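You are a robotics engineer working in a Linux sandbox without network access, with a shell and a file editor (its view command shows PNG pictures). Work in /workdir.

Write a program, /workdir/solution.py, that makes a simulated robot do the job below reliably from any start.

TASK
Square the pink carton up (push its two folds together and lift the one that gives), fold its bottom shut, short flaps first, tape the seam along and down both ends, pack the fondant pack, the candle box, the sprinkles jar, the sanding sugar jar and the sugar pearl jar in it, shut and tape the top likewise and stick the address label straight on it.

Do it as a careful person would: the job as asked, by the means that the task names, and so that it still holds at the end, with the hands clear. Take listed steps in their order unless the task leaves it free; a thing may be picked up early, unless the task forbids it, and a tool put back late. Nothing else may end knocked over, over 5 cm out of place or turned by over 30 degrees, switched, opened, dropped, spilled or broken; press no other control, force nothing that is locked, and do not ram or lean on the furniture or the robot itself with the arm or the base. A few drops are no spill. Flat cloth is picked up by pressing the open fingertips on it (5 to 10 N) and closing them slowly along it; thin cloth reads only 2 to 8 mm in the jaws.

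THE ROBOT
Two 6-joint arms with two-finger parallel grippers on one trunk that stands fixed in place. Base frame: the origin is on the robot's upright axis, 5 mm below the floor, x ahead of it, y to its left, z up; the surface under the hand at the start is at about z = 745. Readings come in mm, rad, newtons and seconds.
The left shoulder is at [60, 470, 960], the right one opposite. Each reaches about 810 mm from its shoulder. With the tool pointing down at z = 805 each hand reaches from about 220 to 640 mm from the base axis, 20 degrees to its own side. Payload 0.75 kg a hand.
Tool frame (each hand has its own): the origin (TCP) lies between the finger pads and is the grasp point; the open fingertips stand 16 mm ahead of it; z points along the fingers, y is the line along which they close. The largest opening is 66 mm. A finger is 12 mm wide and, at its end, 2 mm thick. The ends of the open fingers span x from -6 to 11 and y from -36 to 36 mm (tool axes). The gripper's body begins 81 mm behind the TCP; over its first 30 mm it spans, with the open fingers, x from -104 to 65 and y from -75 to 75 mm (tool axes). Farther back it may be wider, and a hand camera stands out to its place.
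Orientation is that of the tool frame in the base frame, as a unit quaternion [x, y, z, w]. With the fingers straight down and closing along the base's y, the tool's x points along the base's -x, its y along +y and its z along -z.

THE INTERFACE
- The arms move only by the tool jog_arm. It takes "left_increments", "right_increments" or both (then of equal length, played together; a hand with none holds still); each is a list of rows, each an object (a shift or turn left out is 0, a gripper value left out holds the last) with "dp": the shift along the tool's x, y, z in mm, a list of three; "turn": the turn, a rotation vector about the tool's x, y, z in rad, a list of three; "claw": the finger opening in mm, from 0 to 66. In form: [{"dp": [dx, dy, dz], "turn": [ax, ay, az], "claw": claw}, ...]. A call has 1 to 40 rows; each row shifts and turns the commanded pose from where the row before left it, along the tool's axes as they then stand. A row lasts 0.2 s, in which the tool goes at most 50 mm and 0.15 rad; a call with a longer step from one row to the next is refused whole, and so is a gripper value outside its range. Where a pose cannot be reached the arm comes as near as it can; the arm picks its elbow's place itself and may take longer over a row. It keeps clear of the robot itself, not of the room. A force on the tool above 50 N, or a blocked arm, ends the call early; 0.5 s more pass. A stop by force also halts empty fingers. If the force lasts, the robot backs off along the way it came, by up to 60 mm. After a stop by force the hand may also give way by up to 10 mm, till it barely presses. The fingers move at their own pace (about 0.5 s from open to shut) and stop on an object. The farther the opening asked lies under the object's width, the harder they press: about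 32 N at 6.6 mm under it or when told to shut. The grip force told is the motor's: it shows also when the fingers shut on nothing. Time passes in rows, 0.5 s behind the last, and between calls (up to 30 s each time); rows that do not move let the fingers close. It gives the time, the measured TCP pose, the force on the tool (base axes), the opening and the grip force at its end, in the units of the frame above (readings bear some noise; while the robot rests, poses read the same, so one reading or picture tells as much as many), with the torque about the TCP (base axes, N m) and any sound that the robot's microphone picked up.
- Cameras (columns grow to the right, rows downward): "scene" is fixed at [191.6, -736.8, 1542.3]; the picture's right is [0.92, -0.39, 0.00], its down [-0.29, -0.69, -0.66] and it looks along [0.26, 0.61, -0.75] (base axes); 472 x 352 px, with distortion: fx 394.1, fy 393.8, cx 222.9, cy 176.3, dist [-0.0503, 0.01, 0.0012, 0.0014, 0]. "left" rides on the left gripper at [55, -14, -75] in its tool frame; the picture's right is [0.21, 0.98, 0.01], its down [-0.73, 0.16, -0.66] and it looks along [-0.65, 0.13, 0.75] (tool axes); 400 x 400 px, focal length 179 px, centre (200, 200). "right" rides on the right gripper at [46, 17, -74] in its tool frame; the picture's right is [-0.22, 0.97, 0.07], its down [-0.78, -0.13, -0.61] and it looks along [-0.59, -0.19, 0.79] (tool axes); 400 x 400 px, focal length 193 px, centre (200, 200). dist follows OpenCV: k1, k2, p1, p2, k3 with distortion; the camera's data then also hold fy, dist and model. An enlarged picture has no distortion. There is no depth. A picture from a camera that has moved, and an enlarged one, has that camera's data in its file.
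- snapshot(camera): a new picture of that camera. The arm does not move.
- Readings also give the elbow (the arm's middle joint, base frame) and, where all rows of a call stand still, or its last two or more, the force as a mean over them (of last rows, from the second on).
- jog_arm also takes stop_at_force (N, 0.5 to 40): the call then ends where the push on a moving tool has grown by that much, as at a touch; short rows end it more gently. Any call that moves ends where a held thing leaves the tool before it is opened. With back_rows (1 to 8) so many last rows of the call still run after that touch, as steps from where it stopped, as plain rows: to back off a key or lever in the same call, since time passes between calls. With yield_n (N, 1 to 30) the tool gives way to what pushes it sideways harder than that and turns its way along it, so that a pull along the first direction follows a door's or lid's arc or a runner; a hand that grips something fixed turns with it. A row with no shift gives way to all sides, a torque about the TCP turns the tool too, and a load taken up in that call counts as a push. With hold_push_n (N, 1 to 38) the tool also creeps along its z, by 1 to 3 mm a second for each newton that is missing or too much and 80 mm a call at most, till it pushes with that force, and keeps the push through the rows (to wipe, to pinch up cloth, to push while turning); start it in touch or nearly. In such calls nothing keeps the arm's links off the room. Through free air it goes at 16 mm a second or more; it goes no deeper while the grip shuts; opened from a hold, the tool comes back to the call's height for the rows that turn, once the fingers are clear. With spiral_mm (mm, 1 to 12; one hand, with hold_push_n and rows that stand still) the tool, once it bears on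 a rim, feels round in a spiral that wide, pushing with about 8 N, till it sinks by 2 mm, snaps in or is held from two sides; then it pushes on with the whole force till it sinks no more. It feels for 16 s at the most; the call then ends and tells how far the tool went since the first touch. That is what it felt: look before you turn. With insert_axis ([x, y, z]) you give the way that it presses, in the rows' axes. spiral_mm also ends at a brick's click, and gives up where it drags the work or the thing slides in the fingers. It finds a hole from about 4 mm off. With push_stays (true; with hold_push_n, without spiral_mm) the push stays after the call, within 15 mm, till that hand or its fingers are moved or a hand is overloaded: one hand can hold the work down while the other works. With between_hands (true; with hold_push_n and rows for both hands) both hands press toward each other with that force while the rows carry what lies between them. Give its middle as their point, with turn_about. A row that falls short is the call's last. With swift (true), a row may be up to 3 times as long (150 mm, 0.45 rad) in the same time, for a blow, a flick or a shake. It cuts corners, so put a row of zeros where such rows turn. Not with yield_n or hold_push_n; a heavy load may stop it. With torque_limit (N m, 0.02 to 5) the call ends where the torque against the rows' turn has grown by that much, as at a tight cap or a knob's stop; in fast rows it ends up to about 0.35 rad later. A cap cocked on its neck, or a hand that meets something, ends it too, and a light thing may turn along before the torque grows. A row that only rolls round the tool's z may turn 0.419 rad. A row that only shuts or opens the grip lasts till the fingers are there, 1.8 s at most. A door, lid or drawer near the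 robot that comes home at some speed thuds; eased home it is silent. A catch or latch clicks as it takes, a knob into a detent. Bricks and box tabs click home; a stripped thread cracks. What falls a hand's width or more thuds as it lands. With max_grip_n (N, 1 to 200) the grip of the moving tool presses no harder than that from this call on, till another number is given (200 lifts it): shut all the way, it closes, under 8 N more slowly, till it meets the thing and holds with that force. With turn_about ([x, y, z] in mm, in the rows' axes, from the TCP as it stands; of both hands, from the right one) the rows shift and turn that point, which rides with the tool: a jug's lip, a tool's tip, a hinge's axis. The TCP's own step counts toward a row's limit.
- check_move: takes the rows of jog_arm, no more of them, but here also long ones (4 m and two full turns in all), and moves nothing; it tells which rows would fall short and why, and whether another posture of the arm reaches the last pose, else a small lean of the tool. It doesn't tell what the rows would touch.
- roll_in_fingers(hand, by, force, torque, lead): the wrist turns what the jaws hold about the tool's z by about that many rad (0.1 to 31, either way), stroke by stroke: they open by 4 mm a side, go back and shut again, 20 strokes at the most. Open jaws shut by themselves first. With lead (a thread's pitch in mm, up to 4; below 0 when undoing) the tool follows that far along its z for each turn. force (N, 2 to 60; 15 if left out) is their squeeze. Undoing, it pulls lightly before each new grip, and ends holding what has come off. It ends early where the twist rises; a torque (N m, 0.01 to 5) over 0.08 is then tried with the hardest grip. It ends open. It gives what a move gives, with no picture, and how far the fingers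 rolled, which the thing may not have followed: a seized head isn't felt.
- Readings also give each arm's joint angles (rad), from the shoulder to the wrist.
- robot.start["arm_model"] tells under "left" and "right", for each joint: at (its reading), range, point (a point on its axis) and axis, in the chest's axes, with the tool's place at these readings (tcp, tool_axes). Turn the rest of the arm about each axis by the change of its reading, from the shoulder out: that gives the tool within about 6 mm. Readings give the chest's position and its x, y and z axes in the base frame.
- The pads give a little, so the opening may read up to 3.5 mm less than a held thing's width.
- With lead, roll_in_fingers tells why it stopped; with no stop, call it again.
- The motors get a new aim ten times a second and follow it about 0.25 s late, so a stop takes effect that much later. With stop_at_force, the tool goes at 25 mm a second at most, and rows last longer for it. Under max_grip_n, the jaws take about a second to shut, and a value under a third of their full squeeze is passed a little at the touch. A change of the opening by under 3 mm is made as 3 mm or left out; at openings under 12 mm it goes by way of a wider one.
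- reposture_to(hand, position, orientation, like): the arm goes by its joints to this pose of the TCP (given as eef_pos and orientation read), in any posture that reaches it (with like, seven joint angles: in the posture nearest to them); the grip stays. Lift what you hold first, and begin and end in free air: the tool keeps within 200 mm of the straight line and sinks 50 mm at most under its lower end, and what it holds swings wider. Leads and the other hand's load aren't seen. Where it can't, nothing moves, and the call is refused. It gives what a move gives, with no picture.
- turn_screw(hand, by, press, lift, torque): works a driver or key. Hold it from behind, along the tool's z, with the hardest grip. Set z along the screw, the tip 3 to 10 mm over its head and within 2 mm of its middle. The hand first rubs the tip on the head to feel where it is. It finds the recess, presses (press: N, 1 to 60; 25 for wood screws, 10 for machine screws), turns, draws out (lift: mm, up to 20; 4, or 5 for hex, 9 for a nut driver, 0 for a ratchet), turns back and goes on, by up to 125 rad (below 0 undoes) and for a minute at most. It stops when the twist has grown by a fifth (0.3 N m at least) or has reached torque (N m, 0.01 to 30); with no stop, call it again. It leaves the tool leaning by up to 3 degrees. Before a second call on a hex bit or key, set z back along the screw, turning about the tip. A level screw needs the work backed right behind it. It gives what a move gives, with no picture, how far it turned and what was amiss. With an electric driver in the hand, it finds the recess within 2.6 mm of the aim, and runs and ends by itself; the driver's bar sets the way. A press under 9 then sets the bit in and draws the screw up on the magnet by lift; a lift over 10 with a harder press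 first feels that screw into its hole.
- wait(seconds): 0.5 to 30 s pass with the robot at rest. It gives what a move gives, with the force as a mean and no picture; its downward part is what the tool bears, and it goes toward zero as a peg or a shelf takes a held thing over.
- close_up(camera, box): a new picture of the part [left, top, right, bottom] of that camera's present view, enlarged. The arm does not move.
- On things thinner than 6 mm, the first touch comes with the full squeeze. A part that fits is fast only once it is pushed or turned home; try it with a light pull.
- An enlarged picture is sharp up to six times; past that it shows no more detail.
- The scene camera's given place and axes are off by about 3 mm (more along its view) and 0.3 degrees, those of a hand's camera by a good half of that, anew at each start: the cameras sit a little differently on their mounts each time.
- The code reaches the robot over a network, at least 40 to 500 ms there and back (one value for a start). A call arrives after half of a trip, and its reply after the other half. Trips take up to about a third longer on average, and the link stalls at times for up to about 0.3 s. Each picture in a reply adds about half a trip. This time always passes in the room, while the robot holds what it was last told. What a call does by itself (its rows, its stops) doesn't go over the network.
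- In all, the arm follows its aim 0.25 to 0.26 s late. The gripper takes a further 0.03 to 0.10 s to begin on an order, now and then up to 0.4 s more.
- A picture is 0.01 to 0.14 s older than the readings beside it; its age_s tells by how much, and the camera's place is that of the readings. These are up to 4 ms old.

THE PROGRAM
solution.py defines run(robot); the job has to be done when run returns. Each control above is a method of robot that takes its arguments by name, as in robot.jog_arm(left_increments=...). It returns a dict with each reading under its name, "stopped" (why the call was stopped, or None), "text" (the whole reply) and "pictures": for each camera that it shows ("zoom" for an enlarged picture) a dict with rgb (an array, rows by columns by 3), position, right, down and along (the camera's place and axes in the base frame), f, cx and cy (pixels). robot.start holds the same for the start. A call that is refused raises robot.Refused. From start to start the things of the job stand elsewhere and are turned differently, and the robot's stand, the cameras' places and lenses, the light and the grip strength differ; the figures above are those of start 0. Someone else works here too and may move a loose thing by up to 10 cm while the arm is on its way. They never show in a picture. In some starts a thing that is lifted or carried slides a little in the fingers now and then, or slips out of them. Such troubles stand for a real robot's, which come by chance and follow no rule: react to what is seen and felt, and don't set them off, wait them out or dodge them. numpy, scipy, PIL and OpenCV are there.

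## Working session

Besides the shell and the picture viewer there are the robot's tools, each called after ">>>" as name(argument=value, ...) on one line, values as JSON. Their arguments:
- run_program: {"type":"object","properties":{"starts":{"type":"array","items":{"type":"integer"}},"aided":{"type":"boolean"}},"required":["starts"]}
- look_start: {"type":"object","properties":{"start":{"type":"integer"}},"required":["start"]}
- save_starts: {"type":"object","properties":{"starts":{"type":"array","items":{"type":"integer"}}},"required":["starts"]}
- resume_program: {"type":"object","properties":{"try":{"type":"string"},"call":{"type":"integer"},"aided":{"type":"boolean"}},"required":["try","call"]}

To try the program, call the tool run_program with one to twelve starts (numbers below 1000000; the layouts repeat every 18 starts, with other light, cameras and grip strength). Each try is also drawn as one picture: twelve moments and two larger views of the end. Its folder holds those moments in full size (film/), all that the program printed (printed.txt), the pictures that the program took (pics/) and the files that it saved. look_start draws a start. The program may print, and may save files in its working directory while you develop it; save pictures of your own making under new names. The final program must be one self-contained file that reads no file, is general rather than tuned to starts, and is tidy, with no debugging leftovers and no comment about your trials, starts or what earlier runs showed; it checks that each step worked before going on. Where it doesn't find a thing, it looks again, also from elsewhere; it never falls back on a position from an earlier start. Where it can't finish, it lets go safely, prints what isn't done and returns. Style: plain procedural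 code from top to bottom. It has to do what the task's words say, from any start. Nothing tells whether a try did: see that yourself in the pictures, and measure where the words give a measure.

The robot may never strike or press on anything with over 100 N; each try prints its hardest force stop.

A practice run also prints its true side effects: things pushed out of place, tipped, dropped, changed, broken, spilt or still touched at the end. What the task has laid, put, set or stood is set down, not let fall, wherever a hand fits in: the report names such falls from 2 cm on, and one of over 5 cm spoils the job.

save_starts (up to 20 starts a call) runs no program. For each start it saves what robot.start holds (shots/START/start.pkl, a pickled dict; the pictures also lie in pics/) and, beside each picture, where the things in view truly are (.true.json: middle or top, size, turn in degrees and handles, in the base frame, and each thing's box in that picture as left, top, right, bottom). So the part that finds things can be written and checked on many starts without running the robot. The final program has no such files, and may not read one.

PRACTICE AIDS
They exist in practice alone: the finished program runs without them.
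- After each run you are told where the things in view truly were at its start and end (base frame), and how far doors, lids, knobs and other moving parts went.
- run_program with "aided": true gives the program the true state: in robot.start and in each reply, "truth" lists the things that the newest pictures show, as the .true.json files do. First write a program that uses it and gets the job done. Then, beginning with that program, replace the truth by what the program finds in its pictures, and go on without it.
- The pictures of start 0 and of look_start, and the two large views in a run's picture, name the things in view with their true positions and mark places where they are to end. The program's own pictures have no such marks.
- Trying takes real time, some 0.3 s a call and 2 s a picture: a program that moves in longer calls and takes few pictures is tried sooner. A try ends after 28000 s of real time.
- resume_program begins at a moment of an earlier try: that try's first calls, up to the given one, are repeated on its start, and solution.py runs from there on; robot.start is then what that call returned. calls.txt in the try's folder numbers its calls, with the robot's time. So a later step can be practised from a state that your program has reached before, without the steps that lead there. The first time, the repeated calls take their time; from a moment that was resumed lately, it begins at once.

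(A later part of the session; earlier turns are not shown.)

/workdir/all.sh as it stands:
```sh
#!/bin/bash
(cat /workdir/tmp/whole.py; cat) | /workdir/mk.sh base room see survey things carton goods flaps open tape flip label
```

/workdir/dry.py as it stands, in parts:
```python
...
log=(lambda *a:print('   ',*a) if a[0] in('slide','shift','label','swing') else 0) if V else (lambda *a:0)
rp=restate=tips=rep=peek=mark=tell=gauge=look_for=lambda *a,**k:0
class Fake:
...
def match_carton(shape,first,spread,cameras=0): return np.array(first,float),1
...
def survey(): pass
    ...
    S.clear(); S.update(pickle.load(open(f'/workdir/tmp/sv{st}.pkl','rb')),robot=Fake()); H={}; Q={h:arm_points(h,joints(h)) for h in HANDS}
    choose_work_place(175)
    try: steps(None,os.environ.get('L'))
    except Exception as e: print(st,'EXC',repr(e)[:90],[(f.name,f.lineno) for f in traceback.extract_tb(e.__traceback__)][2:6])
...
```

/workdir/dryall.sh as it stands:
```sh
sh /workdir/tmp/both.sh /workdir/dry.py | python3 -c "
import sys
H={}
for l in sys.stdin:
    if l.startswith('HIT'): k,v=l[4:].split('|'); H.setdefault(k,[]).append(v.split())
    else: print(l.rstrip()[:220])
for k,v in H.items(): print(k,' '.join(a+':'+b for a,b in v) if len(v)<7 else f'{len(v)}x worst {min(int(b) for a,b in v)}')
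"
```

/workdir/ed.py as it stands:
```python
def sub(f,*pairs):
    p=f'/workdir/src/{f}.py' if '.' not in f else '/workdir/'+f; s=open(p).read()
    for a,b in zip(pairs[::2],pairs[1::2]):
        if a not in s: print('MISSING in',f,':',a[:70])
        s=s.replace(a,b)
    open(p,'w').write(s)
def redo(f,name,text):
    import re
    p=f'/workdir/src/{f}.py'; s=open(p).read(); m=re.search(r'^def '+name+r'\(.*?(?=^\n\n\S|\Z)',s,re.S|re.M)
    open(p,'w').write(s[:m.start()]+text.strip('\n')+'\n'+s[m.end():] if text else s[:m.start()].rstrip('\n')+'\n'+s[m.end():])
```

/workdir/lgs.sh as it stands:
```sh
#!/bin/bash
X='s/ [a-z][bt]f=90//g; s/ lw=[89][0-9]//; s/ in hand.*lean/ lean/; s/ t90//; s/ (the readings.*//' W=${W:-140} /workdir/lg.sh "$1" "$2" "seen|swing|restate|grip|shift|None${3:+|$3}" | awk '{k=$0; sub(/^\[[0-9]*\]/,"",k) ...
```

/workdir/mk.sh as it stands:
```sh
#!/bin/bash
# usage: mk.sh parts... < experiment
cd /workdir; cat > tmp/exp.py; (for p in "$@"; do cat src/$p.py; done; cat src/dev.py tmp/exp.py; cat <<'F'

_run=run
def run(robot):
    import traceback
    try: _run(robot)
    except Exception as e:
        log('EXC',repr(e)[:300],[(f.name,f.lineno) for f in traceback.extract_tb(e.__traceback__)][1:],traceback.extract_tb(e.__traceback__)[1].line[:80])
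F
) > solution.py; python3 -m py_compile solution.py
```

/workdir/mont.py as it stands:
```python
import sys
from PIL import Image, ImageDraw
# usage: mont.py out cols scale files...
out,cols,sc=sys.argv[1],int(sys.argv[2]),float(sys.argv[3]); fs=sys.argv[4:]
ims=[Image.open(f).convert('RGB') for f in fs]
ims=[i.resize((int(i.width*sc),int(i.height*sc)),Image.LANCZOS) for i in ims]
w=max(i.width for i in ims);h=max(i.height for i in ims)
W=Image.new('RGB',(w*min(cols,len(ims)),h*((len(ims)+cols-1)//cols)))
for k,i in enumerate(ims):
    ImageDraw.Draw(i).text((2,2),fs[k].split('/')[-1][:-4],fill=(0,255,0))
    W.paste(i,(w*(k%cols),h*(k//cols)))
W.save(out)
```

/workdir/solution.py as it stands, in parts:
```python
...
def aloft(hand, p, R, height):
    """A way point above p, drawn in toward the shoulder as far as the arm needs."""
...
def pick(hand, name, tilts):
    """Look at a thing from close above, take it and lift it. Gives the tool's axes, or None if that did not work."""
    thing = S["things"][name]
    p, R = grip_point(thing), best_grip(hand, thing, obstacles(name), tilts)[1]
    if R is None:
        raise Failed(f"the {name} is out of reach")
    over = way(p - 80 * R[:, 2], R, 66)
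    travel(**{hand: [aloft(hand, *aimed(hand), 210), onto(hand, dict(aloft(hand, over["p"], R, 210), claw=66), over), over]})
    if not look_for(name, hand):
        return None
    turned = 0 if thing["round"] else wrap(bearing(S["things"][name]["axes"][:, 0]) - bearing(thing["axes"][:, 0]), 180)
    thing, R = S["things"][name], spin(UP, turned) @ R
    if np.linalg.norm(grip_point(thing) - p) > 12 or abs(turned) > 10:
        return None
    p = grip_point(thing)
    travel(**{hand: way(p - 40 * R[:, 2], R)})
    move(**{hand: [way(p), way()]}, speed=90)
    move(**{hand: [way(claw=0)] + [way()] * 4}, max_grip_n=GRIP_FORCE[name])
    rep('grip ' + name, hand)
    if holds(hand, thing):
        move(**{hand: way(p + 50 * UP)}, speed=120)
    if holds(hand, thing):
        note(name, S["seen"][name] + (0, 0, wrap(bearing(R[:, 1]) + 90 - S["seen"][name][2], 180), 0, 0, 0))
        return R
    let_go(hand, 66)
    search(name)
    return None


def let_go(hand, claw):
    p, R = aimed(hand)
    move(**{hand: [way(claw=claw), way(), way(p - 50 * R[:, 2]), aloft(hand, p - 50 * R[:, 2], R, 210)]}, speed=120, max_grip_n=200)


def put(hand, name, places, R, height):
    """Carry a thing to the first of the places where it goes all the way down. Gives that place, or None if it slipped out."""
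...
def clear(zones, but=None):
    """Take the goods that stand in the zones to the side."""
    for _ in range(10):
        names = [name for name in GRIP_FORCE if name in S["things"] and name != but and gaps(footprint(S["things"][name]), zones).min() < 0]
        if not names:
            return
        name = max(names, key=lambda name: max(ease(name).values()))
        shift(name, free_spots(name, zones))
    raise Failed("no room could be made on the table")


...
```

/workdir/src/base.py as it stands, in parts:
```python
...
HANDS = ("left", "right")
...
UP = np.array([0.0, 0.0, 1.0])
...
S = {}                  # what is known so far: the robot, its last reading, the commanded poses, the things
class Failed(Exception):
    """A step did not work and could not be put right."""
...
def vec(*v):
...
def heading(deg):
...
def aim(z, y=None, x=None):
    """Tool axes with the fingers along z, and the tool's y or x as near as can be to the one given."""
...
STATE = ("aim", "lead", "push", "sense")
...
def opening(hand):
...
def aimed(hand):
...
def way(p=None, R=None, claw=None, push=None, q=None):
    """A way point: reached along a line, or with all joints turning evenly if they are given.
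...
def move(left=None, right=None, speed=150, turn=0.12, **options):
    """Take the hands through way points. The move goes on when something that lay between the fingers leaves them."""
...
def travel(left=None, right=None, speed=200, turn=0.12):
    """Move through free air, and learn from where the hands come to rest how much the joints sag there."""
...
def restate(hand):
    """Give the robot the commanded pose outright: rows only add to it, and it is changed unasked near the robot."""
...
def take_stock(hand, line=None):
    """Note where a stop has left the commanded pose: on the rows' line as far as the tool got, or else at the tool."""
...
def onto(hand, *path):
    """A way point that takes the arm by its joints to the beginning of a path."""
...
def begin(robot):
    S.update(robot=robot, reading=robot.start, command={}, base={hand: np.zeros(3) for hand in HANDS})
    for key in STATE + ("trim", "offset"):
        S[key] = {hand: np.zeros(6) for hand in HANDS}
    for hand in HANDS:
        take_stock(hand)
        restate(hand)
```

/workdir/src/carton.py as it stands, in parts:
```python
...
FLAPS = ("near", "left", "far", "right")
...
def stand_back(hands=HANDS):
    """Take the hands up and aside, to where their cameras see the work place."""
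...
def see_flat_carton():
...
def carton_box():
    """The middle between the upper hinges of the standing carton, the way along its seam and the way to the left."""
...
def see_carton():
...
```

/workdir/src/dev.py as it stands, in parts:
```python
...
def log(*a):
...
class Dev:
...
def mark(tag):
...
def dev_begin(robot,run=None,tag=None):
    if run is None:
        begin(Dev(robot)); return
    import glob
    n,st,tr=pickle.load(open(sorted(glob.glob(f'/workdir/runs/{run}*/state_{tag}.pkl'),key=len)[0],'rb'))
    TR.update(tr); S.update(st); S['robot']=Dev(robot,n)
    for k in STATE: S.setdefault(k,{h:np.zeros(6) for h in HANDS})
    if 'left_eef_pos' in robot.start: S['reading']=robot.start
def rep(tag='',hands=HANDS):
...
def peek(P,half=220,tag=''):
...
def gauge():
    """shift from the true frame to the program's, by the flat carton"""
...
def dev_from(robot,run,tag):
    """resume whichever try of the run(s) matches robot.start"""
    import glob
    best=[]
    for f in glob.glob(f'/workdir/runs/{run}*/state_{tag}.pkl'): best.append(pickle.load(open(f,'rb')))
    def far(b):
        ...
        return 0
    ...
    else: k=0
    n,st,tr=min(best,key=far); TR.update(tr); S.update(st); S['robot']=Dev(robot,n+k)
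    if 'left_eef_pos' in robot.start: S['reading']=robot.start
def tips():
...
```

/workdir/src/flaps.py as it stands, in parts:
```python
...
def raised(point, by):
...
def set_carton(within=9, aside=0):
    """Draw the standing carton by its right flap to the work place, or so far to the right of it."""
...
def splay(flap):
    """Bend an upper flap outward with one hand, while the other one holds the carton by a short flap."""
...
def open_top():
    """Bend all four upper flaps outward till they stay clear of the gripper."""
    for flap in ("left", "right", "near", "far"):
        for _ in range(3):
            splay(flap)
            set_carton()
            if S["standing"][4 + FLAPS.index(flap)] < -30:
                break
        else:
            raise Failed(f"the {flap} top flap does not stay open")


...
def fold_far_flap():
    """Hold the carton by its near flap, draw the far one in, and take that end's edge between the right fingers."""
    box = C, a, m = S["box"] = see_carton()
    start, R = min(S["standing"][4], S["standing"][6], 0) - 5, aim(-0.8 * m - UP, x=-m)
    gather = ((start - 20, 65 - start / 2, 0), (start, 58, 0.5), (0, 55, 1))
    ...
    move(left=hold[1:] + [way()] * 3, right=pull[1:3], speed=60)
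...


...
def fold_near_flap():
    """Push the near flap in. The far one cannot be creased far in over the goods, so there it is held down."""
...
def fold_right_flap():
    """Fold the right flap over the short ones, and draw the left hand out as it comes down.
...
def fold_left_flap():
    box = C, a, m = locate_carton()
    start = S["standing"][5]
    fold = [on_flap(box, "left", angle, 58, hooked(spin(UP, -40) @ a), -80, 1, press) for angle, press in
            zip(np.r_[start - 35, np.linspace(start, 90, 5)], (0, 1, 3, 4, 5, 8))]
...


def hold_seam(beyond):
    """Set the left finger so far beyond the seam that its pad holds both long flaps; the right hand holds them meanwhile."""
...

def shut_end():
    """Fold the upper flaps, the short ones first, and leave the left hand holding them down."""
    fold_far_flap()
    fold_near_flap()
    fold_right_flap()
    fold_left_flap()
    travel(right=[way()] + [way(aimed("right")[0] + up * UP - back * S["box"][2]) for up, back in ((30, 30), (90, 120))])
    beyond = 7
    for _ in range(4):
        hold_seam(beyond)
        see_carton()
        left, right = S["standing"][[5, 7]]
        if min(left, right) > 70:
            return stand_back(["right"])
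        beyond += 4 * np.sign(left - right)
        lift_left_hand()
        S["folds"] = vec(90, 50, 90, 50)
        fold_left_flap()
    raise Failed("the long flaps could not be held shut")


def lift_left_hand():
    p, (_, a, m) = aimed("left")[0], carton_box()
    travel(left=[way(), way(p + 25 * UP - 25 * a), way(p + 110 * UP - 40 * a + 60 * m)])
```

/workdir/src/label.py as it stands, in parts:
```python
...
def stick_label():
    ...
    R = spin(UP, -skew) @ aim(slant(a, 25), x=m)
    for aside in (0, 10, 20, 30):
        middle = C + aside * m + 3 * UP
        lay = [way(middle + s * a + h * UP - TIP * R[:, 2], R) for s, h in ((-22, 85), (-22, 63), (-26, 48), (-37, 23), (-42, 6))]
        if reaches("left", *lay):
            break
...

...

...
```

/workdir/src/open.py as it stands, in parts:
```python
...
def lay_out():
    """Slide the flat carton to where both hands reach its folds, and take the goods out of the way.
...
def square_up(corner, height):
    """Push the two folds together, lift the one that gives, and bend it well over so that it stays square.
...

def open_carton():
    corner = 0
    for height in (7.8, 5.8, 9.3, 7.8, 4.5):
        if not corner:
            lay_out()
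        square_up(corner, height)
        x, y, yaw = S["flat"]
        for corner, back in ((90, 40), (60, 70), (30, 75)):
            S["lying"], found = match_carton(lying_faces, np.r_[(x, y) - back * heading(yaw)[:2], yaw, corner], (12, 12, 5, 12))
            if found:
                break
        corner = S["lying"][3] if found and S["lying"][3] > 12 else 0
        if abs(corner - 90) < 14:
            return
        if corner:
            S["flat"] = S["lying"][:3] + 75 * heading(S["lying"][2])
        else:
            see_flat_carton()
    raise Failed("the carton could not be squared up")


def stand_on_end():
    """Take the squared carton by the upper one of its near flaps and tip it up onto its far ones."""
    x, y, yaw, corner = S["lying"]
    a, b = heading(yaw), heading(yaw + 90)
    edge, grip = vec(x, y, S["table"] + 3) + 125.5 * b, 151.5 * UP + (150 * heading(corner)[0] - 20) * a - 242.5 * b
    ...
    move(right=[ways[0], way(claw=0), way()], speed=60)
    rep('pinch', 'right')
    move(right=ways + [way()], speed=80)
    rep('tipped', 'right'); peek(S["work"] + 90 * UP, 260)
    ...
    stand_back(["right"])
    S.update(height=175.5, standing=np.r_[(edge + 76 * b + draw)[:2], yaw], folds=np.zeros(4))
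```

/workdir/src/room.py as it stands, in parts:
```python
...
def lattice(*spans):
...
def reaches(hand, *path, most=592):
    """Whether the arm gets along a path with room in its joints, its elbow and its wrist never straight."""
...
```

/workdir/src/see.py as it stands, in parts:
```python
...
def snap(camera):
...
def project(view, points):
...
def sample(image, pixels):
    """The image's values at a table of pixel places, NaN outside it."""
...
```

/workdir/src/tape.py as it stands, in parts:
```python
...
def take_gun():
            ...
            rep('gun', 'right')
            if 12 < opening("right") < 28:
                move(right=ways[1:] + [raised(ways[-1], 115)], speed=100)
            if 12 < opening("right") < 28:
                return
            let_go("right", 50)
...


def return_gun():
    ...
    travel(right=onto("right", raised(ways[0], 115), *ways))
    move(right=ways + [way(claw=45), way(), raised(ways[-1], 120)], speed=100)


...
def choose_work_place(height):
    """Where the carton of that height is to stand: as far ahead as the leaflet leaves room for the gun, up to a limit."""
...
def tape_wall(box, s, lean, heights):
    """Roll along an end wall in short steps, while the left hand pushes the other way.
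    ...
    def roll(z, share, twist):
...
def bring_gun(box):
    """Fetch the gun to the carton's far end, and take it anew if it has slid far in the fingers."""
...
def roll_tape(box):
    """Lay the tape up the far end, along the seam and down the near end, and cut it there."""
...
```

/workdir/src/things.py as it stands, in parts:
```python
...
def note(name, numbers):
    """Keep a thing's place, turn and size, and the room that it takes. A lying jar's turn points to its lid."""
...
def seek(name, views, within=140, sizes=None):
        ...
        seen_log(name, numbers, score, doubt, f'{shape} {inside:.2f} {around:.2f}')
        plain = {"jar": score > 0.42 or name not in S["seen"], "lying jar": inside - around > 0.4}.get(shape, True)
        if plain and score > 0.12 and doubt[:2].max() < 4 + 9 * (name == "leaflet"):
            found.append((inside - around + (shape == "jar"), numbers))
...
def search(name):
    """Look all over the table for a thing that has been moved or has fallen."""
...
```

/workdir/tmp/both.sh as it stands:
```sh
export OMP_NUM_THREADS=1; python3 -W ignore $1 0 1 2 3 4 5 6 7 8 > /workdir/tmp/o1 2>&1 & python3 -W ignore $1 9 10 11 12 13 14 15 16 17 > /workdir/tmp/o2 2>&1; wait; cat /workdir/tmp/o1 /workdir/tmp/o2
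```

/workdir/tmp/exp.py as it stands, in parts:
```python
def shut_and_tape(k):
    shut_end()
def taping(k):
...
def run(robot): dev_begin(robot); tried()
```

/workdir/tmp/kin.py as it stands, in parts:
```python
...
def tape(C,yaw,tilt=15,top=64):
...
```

```bash
cd /workdir && cat > tmp/e.py <<'E'
from ed import *
sub('things','''        if score > (0.42 if "jar" in name and name in S["seen"] else 0.12) and doubt[:2].max() < 4 + 9 * (name == "leaflet"):
''','''        clear = {"jar": score > 0.42 or name not in S["seen"], "lying jar": inside - around > 0.4}.get(shape, True)
        if clear and score > 0.12 and doubt[:2].max() < 4 + 9 * (name == "leaflet"):
''','clear = {"jar"','plain = {"jar"','if clear and score','if plain and score')
sub('/workdir/dry.py','gauge=look_for=lambda *a,**k:0','gauge=lambda *a,**k:0\nlook_for=lambda *a:True',"    choose_work_place(175)\n","    choose_work_place(175); [note(k,v) for k,v in S['seen'].items()]\n")
E
PYTHONPATH=. python3 tmp/e.py; sed -n 1,24p src/tape.py; sed -n 76,200p src/tape.py; cat src/flip.py; grep -n -A16 "def choose_work_place" src/*.py | cut -d- -f3-
```

```text
# ---------------------------------------------------------------- the tape gun

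GUN_TILT = spin(vec(0, 1, 0), 20)
ROLLER = vec(-192, -32, -8) @ GUN_TILT           # in the tool frame
GUN_AXES = GUN_TILT.T @ np.diag([-1.0, 1, -1])
GUN_POINTS = ROLLER + np.vstack([lattice((-154, -46, 3), (6, 114, 3), (-28, 28, 2)), lattice((0, 14, 2), (-14, 14, 2), (-28, 28, 2))]) @ GUN_AXES.T


def gun_ways(swing, lift=0):
    """Way points that roll the gun, which lies on its side, up onto its roller; it is shifted and turned by `swing`."""
    handle, u = vec(*S["seen"]["gun"][:2], S["table"] + 29), heading(S["seen"]["gun"][2])
    v, ways = np.cross(UP, u), []
    R, p, foot = aim(-UP, x=-u) @ GUN_TILT, handle + 45 * u - 6 * UP, handle + 232 * u - 40 * v - 29 * UP
    for roll, pitch in ((0, 0), (17, 5), (35, 10), (52, 15), (70, 20), (85, 30), (91, 40)):
        t = min(roll / 70, 1)
        Q = spin(UP, swing[2] * t) @ spin(v, pitch) @ spin(u, roll)
        ways.append(way(vec(*p[:2] + swing[:2] * t, S["table"] + (Q @ (p - foot))[2] + lift * t + max(pitch - 28, 0)), Q @ R))
    return ways


def best_swing():
    """The least shift and turn with which the arm gets the gun up, clear of the other things."""
        warmer *= step / (np.linalg.norm(warmer, axis=2, keepdims=True) + 1e-6)
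        warmth = cv2.GaussianBlur(view["tint"][..., 0] - view["tint"][..., 1], (0, 0), step / 2.5)
        scores = np.nansum(np.tanh((sample(warmth, at + warmer) - sample(warmth, at - warmer)) / 0.6), 1) - 0.15 * (trials ** 2).sum(1)
        best = trials[np.argsort(scores)[-100:]]
    S["slid"] = (best.mean(0) * spread)[::2]
    log(f"[{S['robot'].n}] held gun", S["slid"], 'err', held_gun()[0] - true_gun()[0], round(scores.max()))
    return (np.abs(S["slid"]) < (18, 9, 12)).all()


def held_gun():
    """The roller's place and the gun's axes in the tool frame."""
    x, z, pitch = S.get("slid", (0, 0, 0))
    return spin(vec(0, 1, 0), pitch) @ ROLLER + (x, 0, z), spin(vec(0, 1, 0), pitch) @ GUN_AXES


def gun_at(box, s, z, lean, ahead=0, up=0):
    """A way point with the gun's roller at s along the seam and z over it, and its handle leaning toward the robot."""
    (C, a, m), (roller, axes) = box, held_gun()
    R, push = spin(m, -lean) @ np.column_stack([-UP, a, -m]) @ axes.T, ahead * a + up * UP
    return way(C + s * a - 2 * m + z * UP - R @ roller, R, push=np.r_[push, np.cross(R @ roller / 1000, push)])


def choose_work_place(height):
    """Where the carton of that height is to stand: as far ahead as the leaflet leaves room for the gun, up to a limit."""
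    leaflet = S["things"]["leaflet"]
    for x in range(415, 344, -5):
        S["work"], S["yaw"] = vec(max(x, S["edge"] + 147), WORK_Y, S["table"]), np.interp(x, (345, 385), (-9, -15))
        far = gun_at((S["work"] + height * UP, heading(S["yaw"]), heading(S["yaw"] + 90)), 142, -60, -7)
        if ((leaflet["centre"] - far["p"] - GUN_POINTS @ far["R"].T) @ leaflet["axes"][:, 0]).min() > -10:
            return


def tape_wall(box, s, lean, heights):
    """Roll along an end wall in short steps, while the left hand pushes the other way.

    The gun twists in the fingers, so the wrist turns on till it bears enough or the tape is heard to run off. As the
    handle prises the fingers apart, it creeps toward a right angle with them."""
    def roll(z, share, twist):
        point, width = gun_at(box, s, z, lean, -3 * np.sign(s) * share, -share), opening("right")
        point["push"][3:] += np.sign(s) * twist * box[2]
        move(right=point, left=pushing(way(), 2.5 * np.sign(s) * share * box[1] - 12 * UP), speed=30)
        S["slid"][2] += (20 - S["slid"][2]) * 0.065 * (opening("right") - width)
        _LOG.write('tw %.2f w %.1f ' % (twist, opening('right'))); rp(box)
        return "rip" in S["heard"], 1.0 + np.sign(s) * moment("right") @ pose("right")[1][:, 2]

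    twist, pieces = 0, roll(heights[0], 0.4, 0)[0]
    for z in heights[pieces:]:
        ran, lack = roll(z, 1, twist)
        while not ran and lack > 0.04 and twist < 5.5:
            twist += (1 + twist / 4) * (lack + 0.06)
            ran, lack = roll(z, 1, twist)
        pieces += ran
    if not pieces:
        raise Failed("the tape did not stick to the carton's end")


def tape_ways(box):
    """The gun's way points at the far end, on the seam, at the near end and for the cut."""
    return [[gun_at(box, *place) for place in places] for places in (
        ((144, -31, -7), (128, 2, -7), (130, 36, -5)),
        ((100, 40, 0), (94, 28, 0), (93, 14, 0, 0, -6), (80, 14, 0, -1, -8), (40, 14, 0, -1, -9)),
        ((-95, 14, 10, -1, -9), (-112, 15, 20, -1, -2), (-138, 14, 35, -1), (-142, 0, 52, -1), (-135, -13, 58, 0, -1)),
        ((-125, -44, 52, 2, -1), (-126, -48, 42, 2, -2), (-130, -48, 30, 2, -2), (-180, -20, 30), (-190, 60, 0)))]


def bring_gun(box):
    """Fetch the gun to the carton's far end, and take it anew if it has slid far in the fingers."""
    for attempt in range(S.get('first', 0), 4):
        take_gun()
        travel(right=onto("right", raised(tape_ways(box)[0][0], 30 * UP - 130 * box[2])))
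        if (see_held_gun() or attempt > 1) and reaches("right", *sum(tape_ways(box), []), most=604):
            return
        return_gun()
    raise Failed("the tape gun does not stay firm in the fingers")


def roll_tape(box):
    """Lay the tape up the far end, along the seam and down the near end, and cut it there."""
    C, a, m = box
    hold = pushing(way(), -12 * UP)
    far = tape_ways(box)[0]
    travel(right=raised(far[0], -30 * m))
    travel(right=far[0], speed=60)
    rp(box); mark('pre')
    tape_wall(box, 125, -7, (-33, -22, -11, 2))
    far = tape_ways(box)[0]
    move(left=hold, right=far[1:], speed=40)
    for _ in range(4):
        if pose("right")[0][2] < far[-1]["p"][2] - 5:
            travel(right=far[-1], speed=40)
    rp(box)
    see_held_gun()
    top, near = tape_ways(box)[1:3]
    move(right=top, speed=40); rp(box)
    if "rip" not in S["heard"]:
        raise Failed("the tape did not stick to the seam")
    anchor = on_flap(box, "left", 90, 28, hooked(spin(UP, -70) @ a), -30, 1, 12, 66, 1)
    lift_left_hand()
    travel(left=[onto("left", raised(anchor, 60 * UP + 25 * m), anchor), raised(anchor, 12)])
    move(left=[raised(anchor, 0), anchor], speed=60); rp(box); mark('anchor')
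    move(right=near, speed=50); rp(box)
    tape_wall(box, -125, 57, (-13, -22, -31, -40))
    cut = tape_ways(box)[3]
    move(left=hold, right=cut, speed=50); rp(box)
    travel(left=[way(), raised(anchor, 30 * UP + 15 * m), raised(anchor, 90 * UP + 100 * m)], right=[way(), way(), raised(cut[-1], 50 * a - 150 * m)]); mark('cut')


def turn_over():
    """Clamp the carton between the fingertips of both hands, lift it, turn it end over end and set it down."""
    C, a, m = see_carton()
    choose_work_place(103)

    def clamp(hand, turned, height, tilt, gap=0, press=10):
        inward = -SIDE[hand] * m
        if hand == "left":
            R = spin(m, turned - 20) @ aim(slant(inward, 45 * tilt), x=-a) @ spin(UP, turned / 15)
        else:
            R = spin(m, turned - 36) @ aim(inward, x=UP) @ spin(vec(0, 1, 0), -13 * tilt)
        middle = (C + (S["work"] - C) * turned / 180) * (1, 1, 0) + (S["table"] + height) * UP
        return way(middle - (78 + gap) * inward - TIP * R[:, 2], R, 0 if hand == "left" else 66, press * inward)

    steps = [(0, 106, 1, 40, 0), (0, 106, 1, 0, 0), (0, 106, 1)] + [(turned, 200, 0) for turned in range(0, 181, 30)] + [(180, 110, -1), (180, 66, -1)]
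    ways = {hand: [clamp(hand, *step) for step in steps] for hand in HANDS}
    travel(**{hand: [onto(hand, clamp(hand, 0, 190, 1, 70, 0), *ways[hand]), ways[hand][0]] for hand in HANDS})
    for i, j in ((1, 4), (4, 10), (10, 12)):
        move(**{hand: ways[hand][i:j] for hand in HANDS}, speed=80, turn=0.1); rep(); peek(C, 280)
    move(**{hand: [clamp(hand, 180, 70, -1, 0, 0), clamp(hand, 180, 90, -1, 40, 0), raised(clamp(hand, 165, 90, -1, 50, 0), 120)] for hand in HANDS})
    stand_back()
    S.update(height=103, standing=np.r_[S["work"][:2], bearing(a)], folds=np.zeros(4))
src/tape.py:98:def choose_work_place(height):
    """Where the carton of that height is to stand: as far ahead as the leaflet leaves room for the gun, up to a limit."""
    leaflet = S["things"]["leaflet"]
    for x in range(415, 344, -5):
        S["work"], S["yaw"] = vec(max(x, S["edge"] + 147), WORK_Y, S["table"]), np.interp(x, (345, 385), (-9, -15))
        far = gun_at((S["work"] + height * UP, heading(S["yaw"]), heading(S["yaw"] + 90)), 142, -60, -7)
        if ((leaflet["centre"] - far["p"] - GUN_POINTS @ far["R"].T) @ leaflet["axes"][:, 0]).min() > -10:
            return


def tape_wall(box, s, lean, heights):
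    """Roll along an end wall in short steps, while the left hand pushes the other way.

    The gun twists in the fingers, so the wrist turns on till it bears enough or the tape is heard to run off. As the
    handle prises the fingers apart, it creeps toward a right angle with them."""
    def roll(z, share, twist):
        point, width = gun_at(box, s, z, lean, -3 * np.sign(s) * share, -share), opening("right")Traceback (most recent call last):
  File "/workdir/tmp/e.py", line 6, in <module>
    sub('/workdir/dry.py','gauge=look_for=lambda *a,**k:0','gauge=lambda *a,**k:0\nlook_for=lambda *a:True',"    choose_work_place(175)\n","    choose_work_place(175); [note(k,v) for k,v in S['seen'].items()]\n")
    ~~~^^^^^^^^^^^^^^^^^^^^^^^^^^^^^^^^^^^^^^^^^^^^^^^^^^^^^^^^^^^^^^^^^^^^^^^^^^^^^^^^^^^^^^^^^^^^^^^^^^^^^^^^^^^^^^^^^^^^^^^^^^^^^^^^^^^^^^^^^^^^^^^^^^^^^^^^^^^^^^^^^^^^^^^^^^^^^^^^^^^^^^^^^^^^^^^^^^^^^^^^^^^^^
  File "/workdir/ed.py", line 2, in sub
    p=f'/workdir/src/{f}.py' if '.' not in f else '/workdir/'+f; s=open(p).read()
                                                                   ~~~~^^^
FileNotFoundError: [Errno 2] No such file or directory: '/workdir//workdir/dry.py'
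```

```bash
cd /workdir && echo "def run(robot): dev_begin(robot); tried()" | ./all.sh; sh dryall.sh 2>&1 | cut -c1-200
```

```text
0 EXC KeyError('lying') [('open_carton', 1612), ('lay_out', 1543), ('clear', 1167), ('<lambda>', 1167)]
1 EXC KeyError('lying') [('open_carton', 1612), ('lay_out', 1543), ('clear', 1167), ('<lambda>', 1167)]
2 EXC KeyError('lying') [('open_carton', 1612), ('lay_out', 1543), ('clear', 1167), ('<lambda>', 1167)]
3 EXC KeyError('lying') [('open_carton', 1612), ('lay_out', 1543), ('clear', 1167), ('<lambda>', 1167)]
4 EXC KeyError('lying') [('open_carton', 1612), ('lay_out', 1543), ('clear', 1167), ('<lambda>', 1167)]
5 EXC KeyError('lying') [('open_carton', 1612), ('lay_out', 1543), ('clear', 1167), ('<lambda>', 1167)]
6 EXC Failed('the tape gun could not be taken') [('<lambda>', 2063), ('taping', 2059), ('bring_gun', 1788), ('take_gun', 1697)]
7 EXC KeyError('lying') [('open_carton', 1612), ('lay_out', 1543), ('clear', 1167), ('<lambda>', 1167)]
8 EXC KeyError('lying') [('open_carton', 1612), ('lay_out', 1543), ('clear', 1167), ('<lambda>', 1167)]
9 EXC KeyError('lying') [('open_carton', 1612), ('lay_out', 1543), ('clear', 1167), ('<lambda>', 1167)]
10 EXC KeyError('lying') [('open_carton', 1612), ('lay_out', 1543), ('clear', 1167), ('<lambda>', 1167)]
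10 WORK [ 395. -165.  744.] -15.0
11 EXC KeyError('lying') [('open_carton', 1612), ('lay_out', 1543), ('clear', 1167), ('<lambda>', 1167)]
12 EXC KeyError('lying') [('open_carton', 1612), ('lay_out', 1543), ('clear', 1167), ('<lambda>', 1167)]
13 EXC KeyError('lying') [('open_carton', 1612), ('lay_out', 1543), ('clear', 1167), ('<lambda>', 1167)]
14 EXC KeyError('lying') [('open_carton', 1612), ('lay_out', 1543), ('clear', 1167), ('<lambda>', 1167)]
15 EXC KeyError('lying') [('open_carton', 1612), ('lay_out', 1543), ('clear', 1167), ('<lambda>', 1167)]
16 EXC KeyError('lying') [('open_carton', 1612), ('lay_out', 1543), ('clear', 1167), ('<lambda>', 1167)]
17 EXC KeyError('lying') [('open_carton', 1612), ('lay_out', 1543), ('clear', 1167), ('<lambda>', 1167)]
```

```bash
cd /workdir && cat > tmp/e.py <<'E'
from ed import *
sub('dry.py','gauge=look_for=lambda *a,**k:0','gauge=lambda *a,**k:0\nlook_for=lambda *a:True',"    choose_work_place(175)\n","    choose_work_place(175); [note(k,v) for k,v in S['seen'].items()]\n")
sub('dev',"    for k in STATE: S.setdefault","    [t.setdefault('lying',False) for t in S['things'].values()]\n    for k in STATE: S.setdefault","S['robot']=Dev(robot,n+k)\n","S['robot']=Dev(robot,n+k); [t.setdefault('lying',False) for t in S['things'].values()]\n")
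E
PYTHONPATH=. python3 tmp/e.py; echo "def run(robot): dev_begin(robot); tried()" | ./all.sh; sh dryall.sh 2>&1 | cut -c1-200; cat tp.sh; sed -n '/MARK tshut/,/MARK ttape/p' runs/127_start7/log.txt | grep -v "TRUE\|MARK" | sed 's/  */ /g; s/\[ /[/g; s/\. / /g; s/\.\]/]/g; s/ in hand.*lean/ lean/; s/ skew.*//' | cut -c1-110
```

```text
10 WORK [ 355. -165.  744.] -10.5
pack:pick l label  1:-8
tshut:fold_right_flap l platform  15x worst -20
ttape:roll r platform  16x worst -12
ttape:roll_tape r platform  12x worst -9
label:take_label l platform  1:-1
flip:turn_over r handle  2:-12 9:-4
pack:pick l red jar  3:-7 8:-7
pack:pick l white jar  7:-7
splay:splay l q5  10:-1
tshut:fold_near_flap l platform  10:-13
tshut:hold_seam l platform  10:-3
ttape:roll l platform  10:-3
ttape:roll_tape l platform  10:-3
ttape:lift_left_hand l platform  10:-3
label:stick_label l platform  10:-8
pack:pick r carton  11:-2
pack:put l blue jar  16:0
pack:pick l platform  17:-2
#!/bin/bash
# tape logs
for d in /workdir/runs/$1*; do echo "== ${d##*/}"; grep -E "roller|heard|MARK (pre|cut)|END" $d/log.txt | sed 's/heard: //; s/rip/r/g; s/MARK \([a-z]*\) call \([0-9]*\).*/\1=\2/; s/\[ */[/g; s/\.\([] ]\)/\1/g; s/  */ /g; s/ in hand \[[^]]*\]//; s/moved/mv/; s/roller/R/; s/ \[[^]]*\] lean/ lean/' | awk '/^ \[/{h=h $0; next} {print $0 h; h=""}'; done
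swing 137.67542049251102 [100 0 -15]
[617] seen gun [341 -561 -11] err [-2.4 0.8 0.8] sc 0.71 [0.2 0.2] [185 0]
swing 142.32419400046456 [50 0 -15]
[620] seen gun [341 -560 -11] err [-2.3 1 0.8] sc 0.69 [0.2 0.1] [185 0]
[622] gun t=1024.2 | r p[383 -568 765] e[-2 1 -1] F[-2 1 4] M[-1 -2 0] w22.0
[625] held gun [1.8 1.7 0.7] err [3.7 0.8 -2.5] 33
[627] restate right [0 -7 -36 24 2 0] [0 -17 -19 19 5 0]
Mz -0.07 moved [-1 -0] roller [142.6 -1.5 -34.1] lean -7.8
Mz -0.30 moved [-1 -0] roller [127.9 -0.8 -41.9] lean -7.0
Mz -0.61 moved [-1 -0] roller [125.8 2.6 -44.6] lean -6.3
Mz -0.67 moved [-1 -0] roller [127.6 1.8 -47.9] lean -6.1
Mz -0.72 moved [-1 -0] roller [126.9 6.9 -50.1] lean -5.9
Mz -0.71 moved [-1 -0] roller [126.1 6.9 -51.6] lean -6.3
 [640] heard: rip
Mz -0.88 moved [-1 -0] roller [126.7 5.4 -53.4] lean -6.5
 [642] heard: snap, rip
Mz -0.90 moved [-1 -0] roller [126.3 5.2 -46.6] lean -6.3
Mz -0.85 moved [-1 -0] roller [128.1 3.5 -35.1] lean -5.9
 [646] heard: rip
Mz -1.02 moved [-1 -0] roller [126.2 4.7 -34 ] lean -6.9
Mz -0.76 moved [-1 -0] roller [126.5 3.1 -19.9] lean -7.0
Mz -1.03 moved [-1 -0] roller [127.7 4.1 -19.9] lean -7.0
Mz -0.04 moved [-1 -0] roller [132.9 8.4 24.8] lean -4.6
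[657] held gun [-4.7 0.8 8.6] err [4.9 -2.5 -3.7] 33
 [658] heard: rip, rip
Mz 0.26 moved [-1 -0] roller [42.6 5 16.2] lean 0.2
Mz 0.28 moved [-1 -0] roller [40.2 -2.5 16.5] lean -0.2
 [664] heard: rip, rip, rip
Mz 0.44 moved [-1 -0] roller [-133.4 -4 -14.9] lean 56.1
Mz 0.49 moved [-1 -0] roller [-127.8 1.7 -15.2] lean 53.6
Mz 0.64 moved [-1 -0] roller [-128 3.6 -22.3] lean 51.5
Mz 0.76 moved [-1 -0] roller [-128 3.6 -22.3] lean 51.5
Mz 0.79 moved [-1 -0] roller [-127.8 4.6 -26.2] lean 50.8
Mz 0.83 moved [-1 -0] roller [-127.7 3.1 -26.5] lean 51.4
Mz 0.88 moved [-1 -0] roller [-128.2 3.3 -26 ] lean 51.6
Mz 0.88 moved [-1 -0] roller [-128 3.5 -27.2] lean 51.6
Mz 0.96 moved [-1 -0] roller [-127.3 3.6 -26.3] lean 52.2
Mz 1.00 moved [-1 -0] roller [-128.2 3.3 -26.2] lean 51.9
Mz 0.90 moved [-1 -0] roller [-128.6 0.8 -37.5] lean 51.8
Mz 1.09 moved [-1 -0] roller [-127.1 1.5 -35.2] lean 52.9
 [689] heard: rip
Mz 1.08 moved [-1 -0] roller [-127.2 2.3 -44.1] lean 52.6
 [691] heard: snap, rip
Mz 1.08 moved [-1 -0] roller [-128.3 7.2 -52.5] lean 52.1
 [693] heard: snap
Mz 0.01 moved [-1 -0] roller [-198.3 9.4 59.7] lean -1.9
```

```bash
cd /workdir && for s in 7:723 9:627 12:603 13:647 14:627; do echo runs/127_start${s%:*}/p0${s#*:}.png; done | xargs python3 mont.py tmp/a.png 3 1.0 runs/127_start7/p0703.png; ls runs/127_start7/p07*
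```

```text
runs/127_start7/p0700.png
runs/127_start7/p0702.png
runs/127_start7/p0703.png
runs/127_start7/p0704.png
runs/127_start7/p0706.png
runs/127_start7/p0707.png
runs/127_start7/p0710.png
runs/127_start7/p0713.png
runs/127_start7/p0717.png
runs/127_start7/p0723.png
```

View /workdir/tmp/a.png

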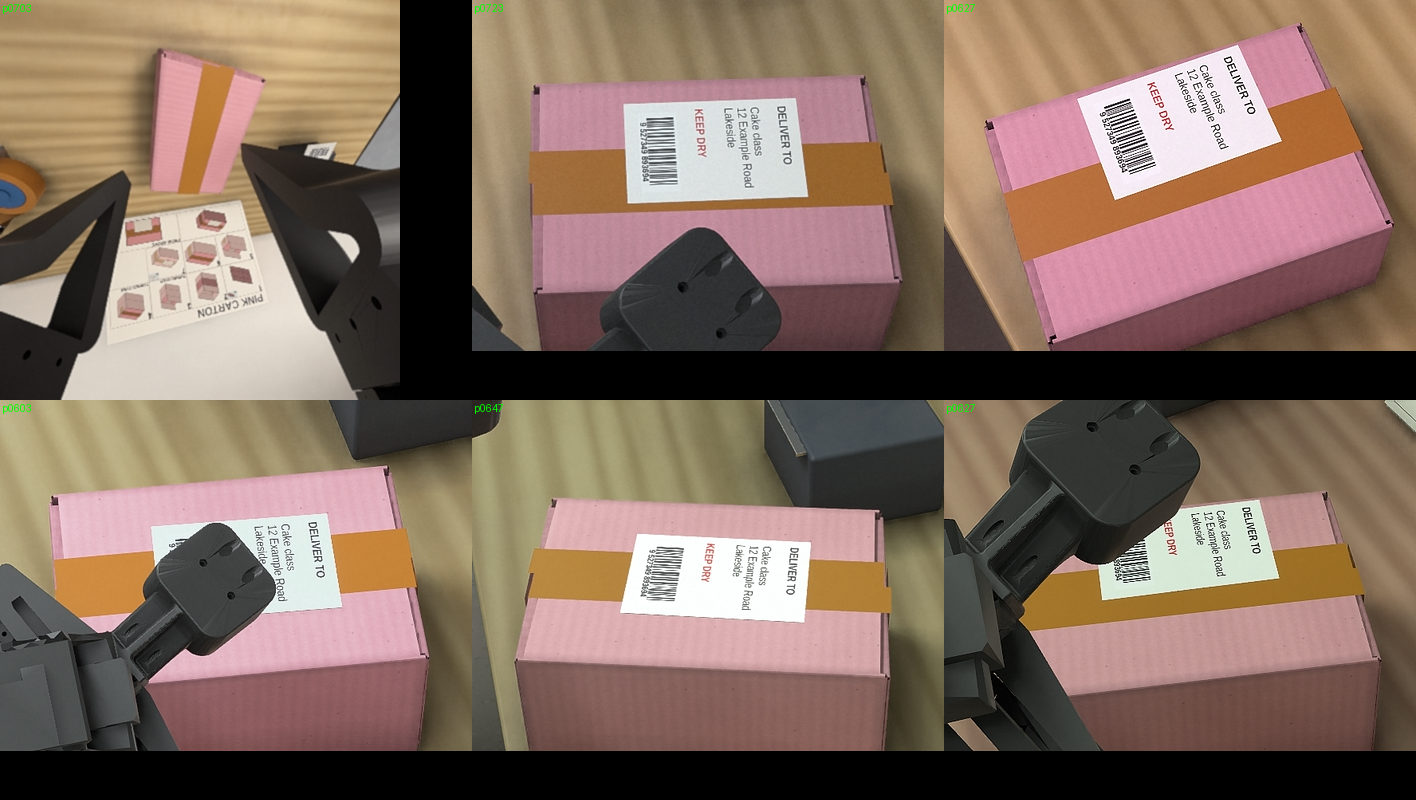

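```bash
cd /workdir && cat > tmp/e.py <<'E'
from ed import *
redo('flaps','shut_end','''def shut_end():
    """Fold the upper flaps, the short ones first, and leave the left hand on the left one."""
    fold_far_flap()
    fold_near_flap()
    fold_right_flap()
    fold_left_flap()
    travel(right=[way()] + [way(aimed("right")[0] + up * UP - back * S["box"][2]) for up, back in ((30, 30), (90, 120))])


def hold_shut():
    """Get both long flaps under the left finger."""
    beyond = 7
    for _ in range(4):
        hold_seam(beyond)
        see_carton()
        left, right = S["standing"][[5, 7]]
        if min(left, right) > 70:
            return stand_back(["right"])
        beyond += 4 * np.sign(left - right)
        lift_left_hand()
        S["folds"] = vec(90, 50, 90, 50)
        fold_left_flap()
    raise Failed("the long flaps could not be held shut")
''')
sub('tape','def tape_wall(box, s, lean, heights):','def tape_wall(box, s, lean, heights, torque):','1.0 + np.sign(s) * moment','torque + np.sign(s) * moment',
'''    twist, pieces = 0, roll(heights[0], 0.4, 0)[0]
    for z in heights[pieces:]:''','''    twist, ran = 0, roll(heights[0], 0.4, 0)[0]
    for z in heights[1:] if ran else heights:''','''        pieces += ran
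    if not pieces:
        raise Failed("the tape did not stick to the carton's end")
''','','def roll_tape(box):','def roll_tape(box, torque):','(-33, -22, -11, 2))','(-33, -22, -11, 2), torque)','(-13, -22, -31, -40))','(-13, -22, -31, -40), torque)',
'''    if "rip" not in S["heard"]:
        raise Failed("the tape did not stick to the seam")
''','','''            if 12 < opening("right") < 28:
                return
''','''            if 12 < opening("right") < 28:
                S["held"] = "gun", "right", *aimed("right")
                return
''','''    move(right=ways + [way(claw=45), way(), raised(ways[-1], 120)], speed=100)
''','''    S["held"] = None
    move(right=ways + [way(claw=45), way(), raised(ways[-1], 120)], speed=100)
''')
open('src/tape.py','a').write('''

def tape_is_on():
    """Look down past each end of the carton: the tape has to run along the whole seam and on down the wall."""
    C, a, m = see_carton()
    shares = []
    for end, beyond in ((1, 128), (-1, 150)):
        travel(right=onto("right", way(C + end * beyond * a - 10 * m + 50 * UP, aim(-UP, x=end * a), 66)))
        view = snap("right")
        for stretch in (lattice((20, 105, 18), (-10, 10, 3), (1, 0, 1)), lattice((113, 0, 1), (-10, 10, 3), (-28, -4, 13))):
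            blue = sample(view["tint"][..., 1], project(view, C + stretch[None] @ np.array([end * a, m, UP])))
            shares.append(np.mean(blue < S["pink"]["right"][1] - 0.45))
        log(f"[{S['robot'].n}] wall", end, ''.join('.#'[int(b < S["pink"]["right"][1] - 0.45)] for b in sample(view["tint"][..., 1], project(view, C + lattice((113, 0, 1), (0, 0, 1), (0, -100, 26))[None] @ np.array([end * a, m, UP])))[0]))
    stand_back(["right"])
    log('tape', np.round(shares, 2).tolist())
    return min(shares) > 0.8 and S["standing"][4:].min() > 70


def tape_end():
    """Tape the folded end, and go over it again with more force where the tape has not taken."""
    for torque in (1.0, 1.15, 1.3):
        if torque > 1:
            S["folds"] = vec(90, 70, 90, 70)
            fold_left_flap()
        try:
            hold_shut()
            box = carton_box()
            bring_gun(box)
            roll_tape(box, torque)
            stand_back(["left"])
            return_gun()
        except Stopped as why:
            log('RETRY', why)
            retreat()
        if tape_is_on():
            return
    raise Failed("the tape does not run along the seam and down both ends")
''')
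sub('tape','for stretch in (lattice','for strip in (lattice','C + stretch[None]','C + strip[None]')
sub('goods','''- S["seen"][name][2], 180), 0, 0, 0))
''','''- S["seen"][name][2], 180), 0, 0, 0))
        S["held"] = name, hand, p, R
''','''def let_go(hand, claw):
    p, R = aimed(hand)
''','''def let_go(hand, claw):
    (p, R), S["held"] = aimed(hand), None
''')
sub('base','command={}, base=','held=None, command={}, base=')
open('src/run.py','w').write('''

# ---------------------------------------------------------------- the job

def retreat():
    """Ease off, set down what is held where it was taken from, and draw both hands back."""
    name, holder, p, R = S["held"] or (None,) * 4
    for hand in HANDS:
        take_stock(hand)
        restate(hand)
    for hand in HANDS:
        here, axes = aimed(hand)
        claw = None if hand == holder else min(opening(hand) + 30, 66)
        back = here - (0 if hand == holder else 40) * axes[:, 2]
        try:
            move(**{hand: [way(claw=claw), way(back), aloft(hand, back, axes, 230 + 200 * (hand == holder and name == "gun"))]}, speed=80)
        except Failed:
            restate(hand)
    stand_back([hand for hand in HANDS if hand != holder])
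    if name == "gun":
        return_gun()
    elif name:
        put(holder, name, [p], R, 240)
    stand_back()


def attempt(step, tries):
    """Do a step, anew after a mishap."""
    for left in reversed(range(tries)):
        try:
            return step()
        except (Failed, S["robot"].Refused) as why:
            log('RETRY', step.__name__, repr(why)[:200]); peek(S['work'] + 60 * UP, 330)
            retreat()
            if not left:
                raise
''')
E
PYTHONPATH=. python3 tmp/e.py; cat all.sh; grep -n "carton \[" runs/127_start*/log.txt | awk '{print}' | python3 -c "
import sys,re
for l in sys.stdin:
    v=[float(x) for x in re.search(r'carton \[([^]]*)\]',l)[1].split()]
    if len(v)==8 and v[4]>30: print(l.split('/')[1][9:],[int(x) for x in v[4:]],end='; ')
" | cut -c1-1900
```

```text
#!/bin/bash
(cat /workdir/tmp/whole.py; cat) | /workdir/mk.sh base room see survey things carton goods flaps open tape flip label
12 [90, 0, 90, 90]; 12 [90, 90, 85, 54]; 12 [90, 92, 89, 89]; 12 [89, 89, 85, 88]; 12 [88, 88, 85, 89]; 12 [90, 12, 90, 90]; 12 [90, 91, 83, 52]; 12 [88, 92, 90, 91]; 12 [90, 90, 86, 89]; 12 [89, 90, 86, 90]; 13 [90, -2, 90, 89]; 13 [90, 88, 86, 55]; 13 [90, 91, 87, 90]; 13 [90, 90, 87, 85]; 13 [90, 90, 84, 86]; 13 [90, 11, 90, 92]; 13 [86, 87, 90, 51]; 13 [86, 91, 90, 93]; 13 [86, 87, 90, 90]; 13 [84, 89, 90, 92]; 14 [90, -1, 90, 90]; 14 [90, 88, 87, 54]; 14 [90, 92, 90, 92]; 14 [90, 93, 88, 85]; 14 [83, 89, 84, 87]; 14 [90, 8, 90, 92]; 14 [90, 88, 90, 52]; 14 [90, 93, 90, 92]; 14 [90, 90, 90, 88]; 14 [90, 89, 84, 90]; 7 [90, -1, 90, 89]; 7 [90, 88, 83, 53]; 7 [90, 90, 90, 89]; 7 [90, 89, 85, 90]; 7 [89, 89, 83, 87]; 7 [90, 8, 90, 91]; 7 [90, 80, 83, 53]; 7 [90, 91, 90, 90]; 7 [90, 90, 87, 91]; 7 [90, 88, 85, 90]; 9 [90, 0, 90, 90]; 9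 [90, 88, 90, 54]; 9 [90, 91, 90, 91]; 9 [90, 89, 89, 87]; 9 [90, 89, 82, 87]; 9 [90, 8, 90, 92]; 9 [90, 88, 90, 65]; 9 [90, 92, 90, 92]; 9 [90, 88, 90, 87]; 9 [90, 91, 90, 89]; 
```

```bash
cd /workdir && cat > tmp/e.py <<'E'
from ed import *
redo('open','open_carton','''def open_carton():
    corner = 0
    for height in (7.8, 5.8, 9.3, 7.8, 4.5):
        if not corner:
            lay_out()
        try:
            square_up(corner, height)
        except Stopped:
            retreat()
        x, y, yaw = S["flat"]
        for corner, back in ((90, 40), (60, 70), (30, 75)):
            S["lying"], found = match_carton(lying_faces, np.r_[(x, y) - back * heading(yaw)[:2], yaw, corner], (12, 12, 5, 12))
            if found:
                break
        corner = S["lying"][3] if found and S["lying"][3] > 12 else 0
        if abs(corner - 90) < 14:
            return
        if corner:
            S["flat"] = S["lying"][:3] + 75 * heading(S["lying"][2])
        else:
            see_flat_carton()
    raise Failed("the carton could not be squared up")
''')
sub('open','''    x, y, yaw, corner = S["lying"]
    a, b''','''    S["lying"], found = match_carton(lying_faces, S["lying"], (12, 12, 5, 12))
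    if found:
        tip_up(*S["lying"])
    if "height" not in S:
        raise Failed("the squared carton is not to be seen")
    see_carton()


def tip_up(x, y, yaw, corner):
    """Take the squared carton by the upper one of its near flaps and tip it up onto its far ones."""
    a, b''','''def stand_on_end():
    """Take the squared carton by the upper one of its near flaps and tip it up onto its far ones."""
''','''def stand_on_end():
''','''    stand_back(["right"])
    S.update(height=175.5, standing=np.r_[(edge + 76 * b + draw)[:2], yaw], folds=np.zeros(4))
''','''    stand_back(["right"])
''','''    rep('pinch', 'right')
''','''    S.update(height=175.5, standing=np.r_[(edge + 76 * b + draw)[:2], yaw], folds=np.zeros(4))
''')
sub('flaps','''    start = S["standing"][5]
''','''    if S["standing"][[4, 6]].min() < 55:
        raise Failed("the short flaps did not stay under the long ones")
    start = S["standing"][5]
''','''    box = C, a, m = S["box"] = see_carton()
    start, R''','''    box = C, a, m = S["box"] = set_carton(9 if S["height"] > 150 else 16)
    start, R''','''    for flap in ("left", "right", "near", "far"):
        for _ in range(3):
            splay(flap)
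            set_carton()
            if S["standing"][4 + FLAPS.index(flap)] < -30:
                break
        else:
            raise Failed(f"the {flap} top flap does not stay open")
''','''    for _ in range(10):
        set_carton()
        upright = [flap for flap in ("left", "right", "near", "far") if S["standing"][4 + FLAPS.index(flap)] > -30]
        if not upright:
            return
        splay(upright[0])
    raise Failed("the top flaps do not stay open")
''')
sub('label','''    for aside in (0, 10, 20, 30):''','''    for aside in (0, 10, 18, 25):''','reaches("left", *lay):','reaches("left", *lay, most=597):')
E
PYTHONPATH=. python3 tmp/e.py; sed -i 's/flip label$/flip label run/' all.sh; cat > tmp/whole.py <<'E'
def s_survey(): survey(); gauge(); stand_back()
DSTEPS=[('survey',s_survey,1),('square',open_carton,3),('stood',stand_on_end,3),('bshut',shut_end,2),('btape',tape_end,1),
 ('flip',turn_over,1),('splay',open_top,3),('pack',pack,3),('erect',erect,2),('tshut',shut_end,2),('ttape',tape_end,1),('label',stick_label,1)]
def steps(first=None,last=None):
    N=[s[0] for s in DSTEPS]; S.setdefault('held',None)
    for k,f,n in DSTEPS[N.index(first) if first else 0:N.index(last)+1 if last else None]: S['step']=k; attempt(f,n); mark(k)
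def tried(first=None,last=None):
    import traceback
    try: steps(first,last); log('END ok')
    except Exception as e:
        log('END',S['step'],repr(e)[:200],[(f.name,f.lineno) for f in traceback.extract_tb(e.__traceback__)][3:8]); peek(S['work']+60*UP,330)
E
sed -i 's/^look_for=lambda \*a:True/look_for=lambda *a:True\nsnap=lambda c:0\n_ti=tape_is_on\ndef tape_is_on():\n    global sample,project,snap\n    s,p=sample,project; snap=lambda c:{"tint":np.zeros((1,2))}; project=lambda v,x:x; sample=lambda i,x:np.full(x.shape[:2],-9.)\n    try: _ti()\n    finally: sample,project=s,p\n    return True/' dry.py; echo "def run(robot): dev_begin(robot); tried()" | ./all.sh; V="handle" python3 -W ignore dry.py 2 | grep -v "^  " | cut -c1-150
```

```text
flip:turn_over r handle -4 [ 30. 126. 117.] [ -37. -128.  109.]
flip:turn_over r handle -12 [ 26. 113. 117.] [ -33. -116.  109.]
flip:turn_over r handle -1 [ 23. 100. 117.] [ -30. -103.  109.]
HIT btape:hold_seam l carton | 2 0
HIT flip:turn_over r handle | 2 -12
HIT tshut:fold_right_flap l platform | 2 -5
HIT ttape:hold_seam l carton | 2 0
HIT ttape:roll r platform | 2 -4
HIT ttape:roll_tape r platform | 2 0
```

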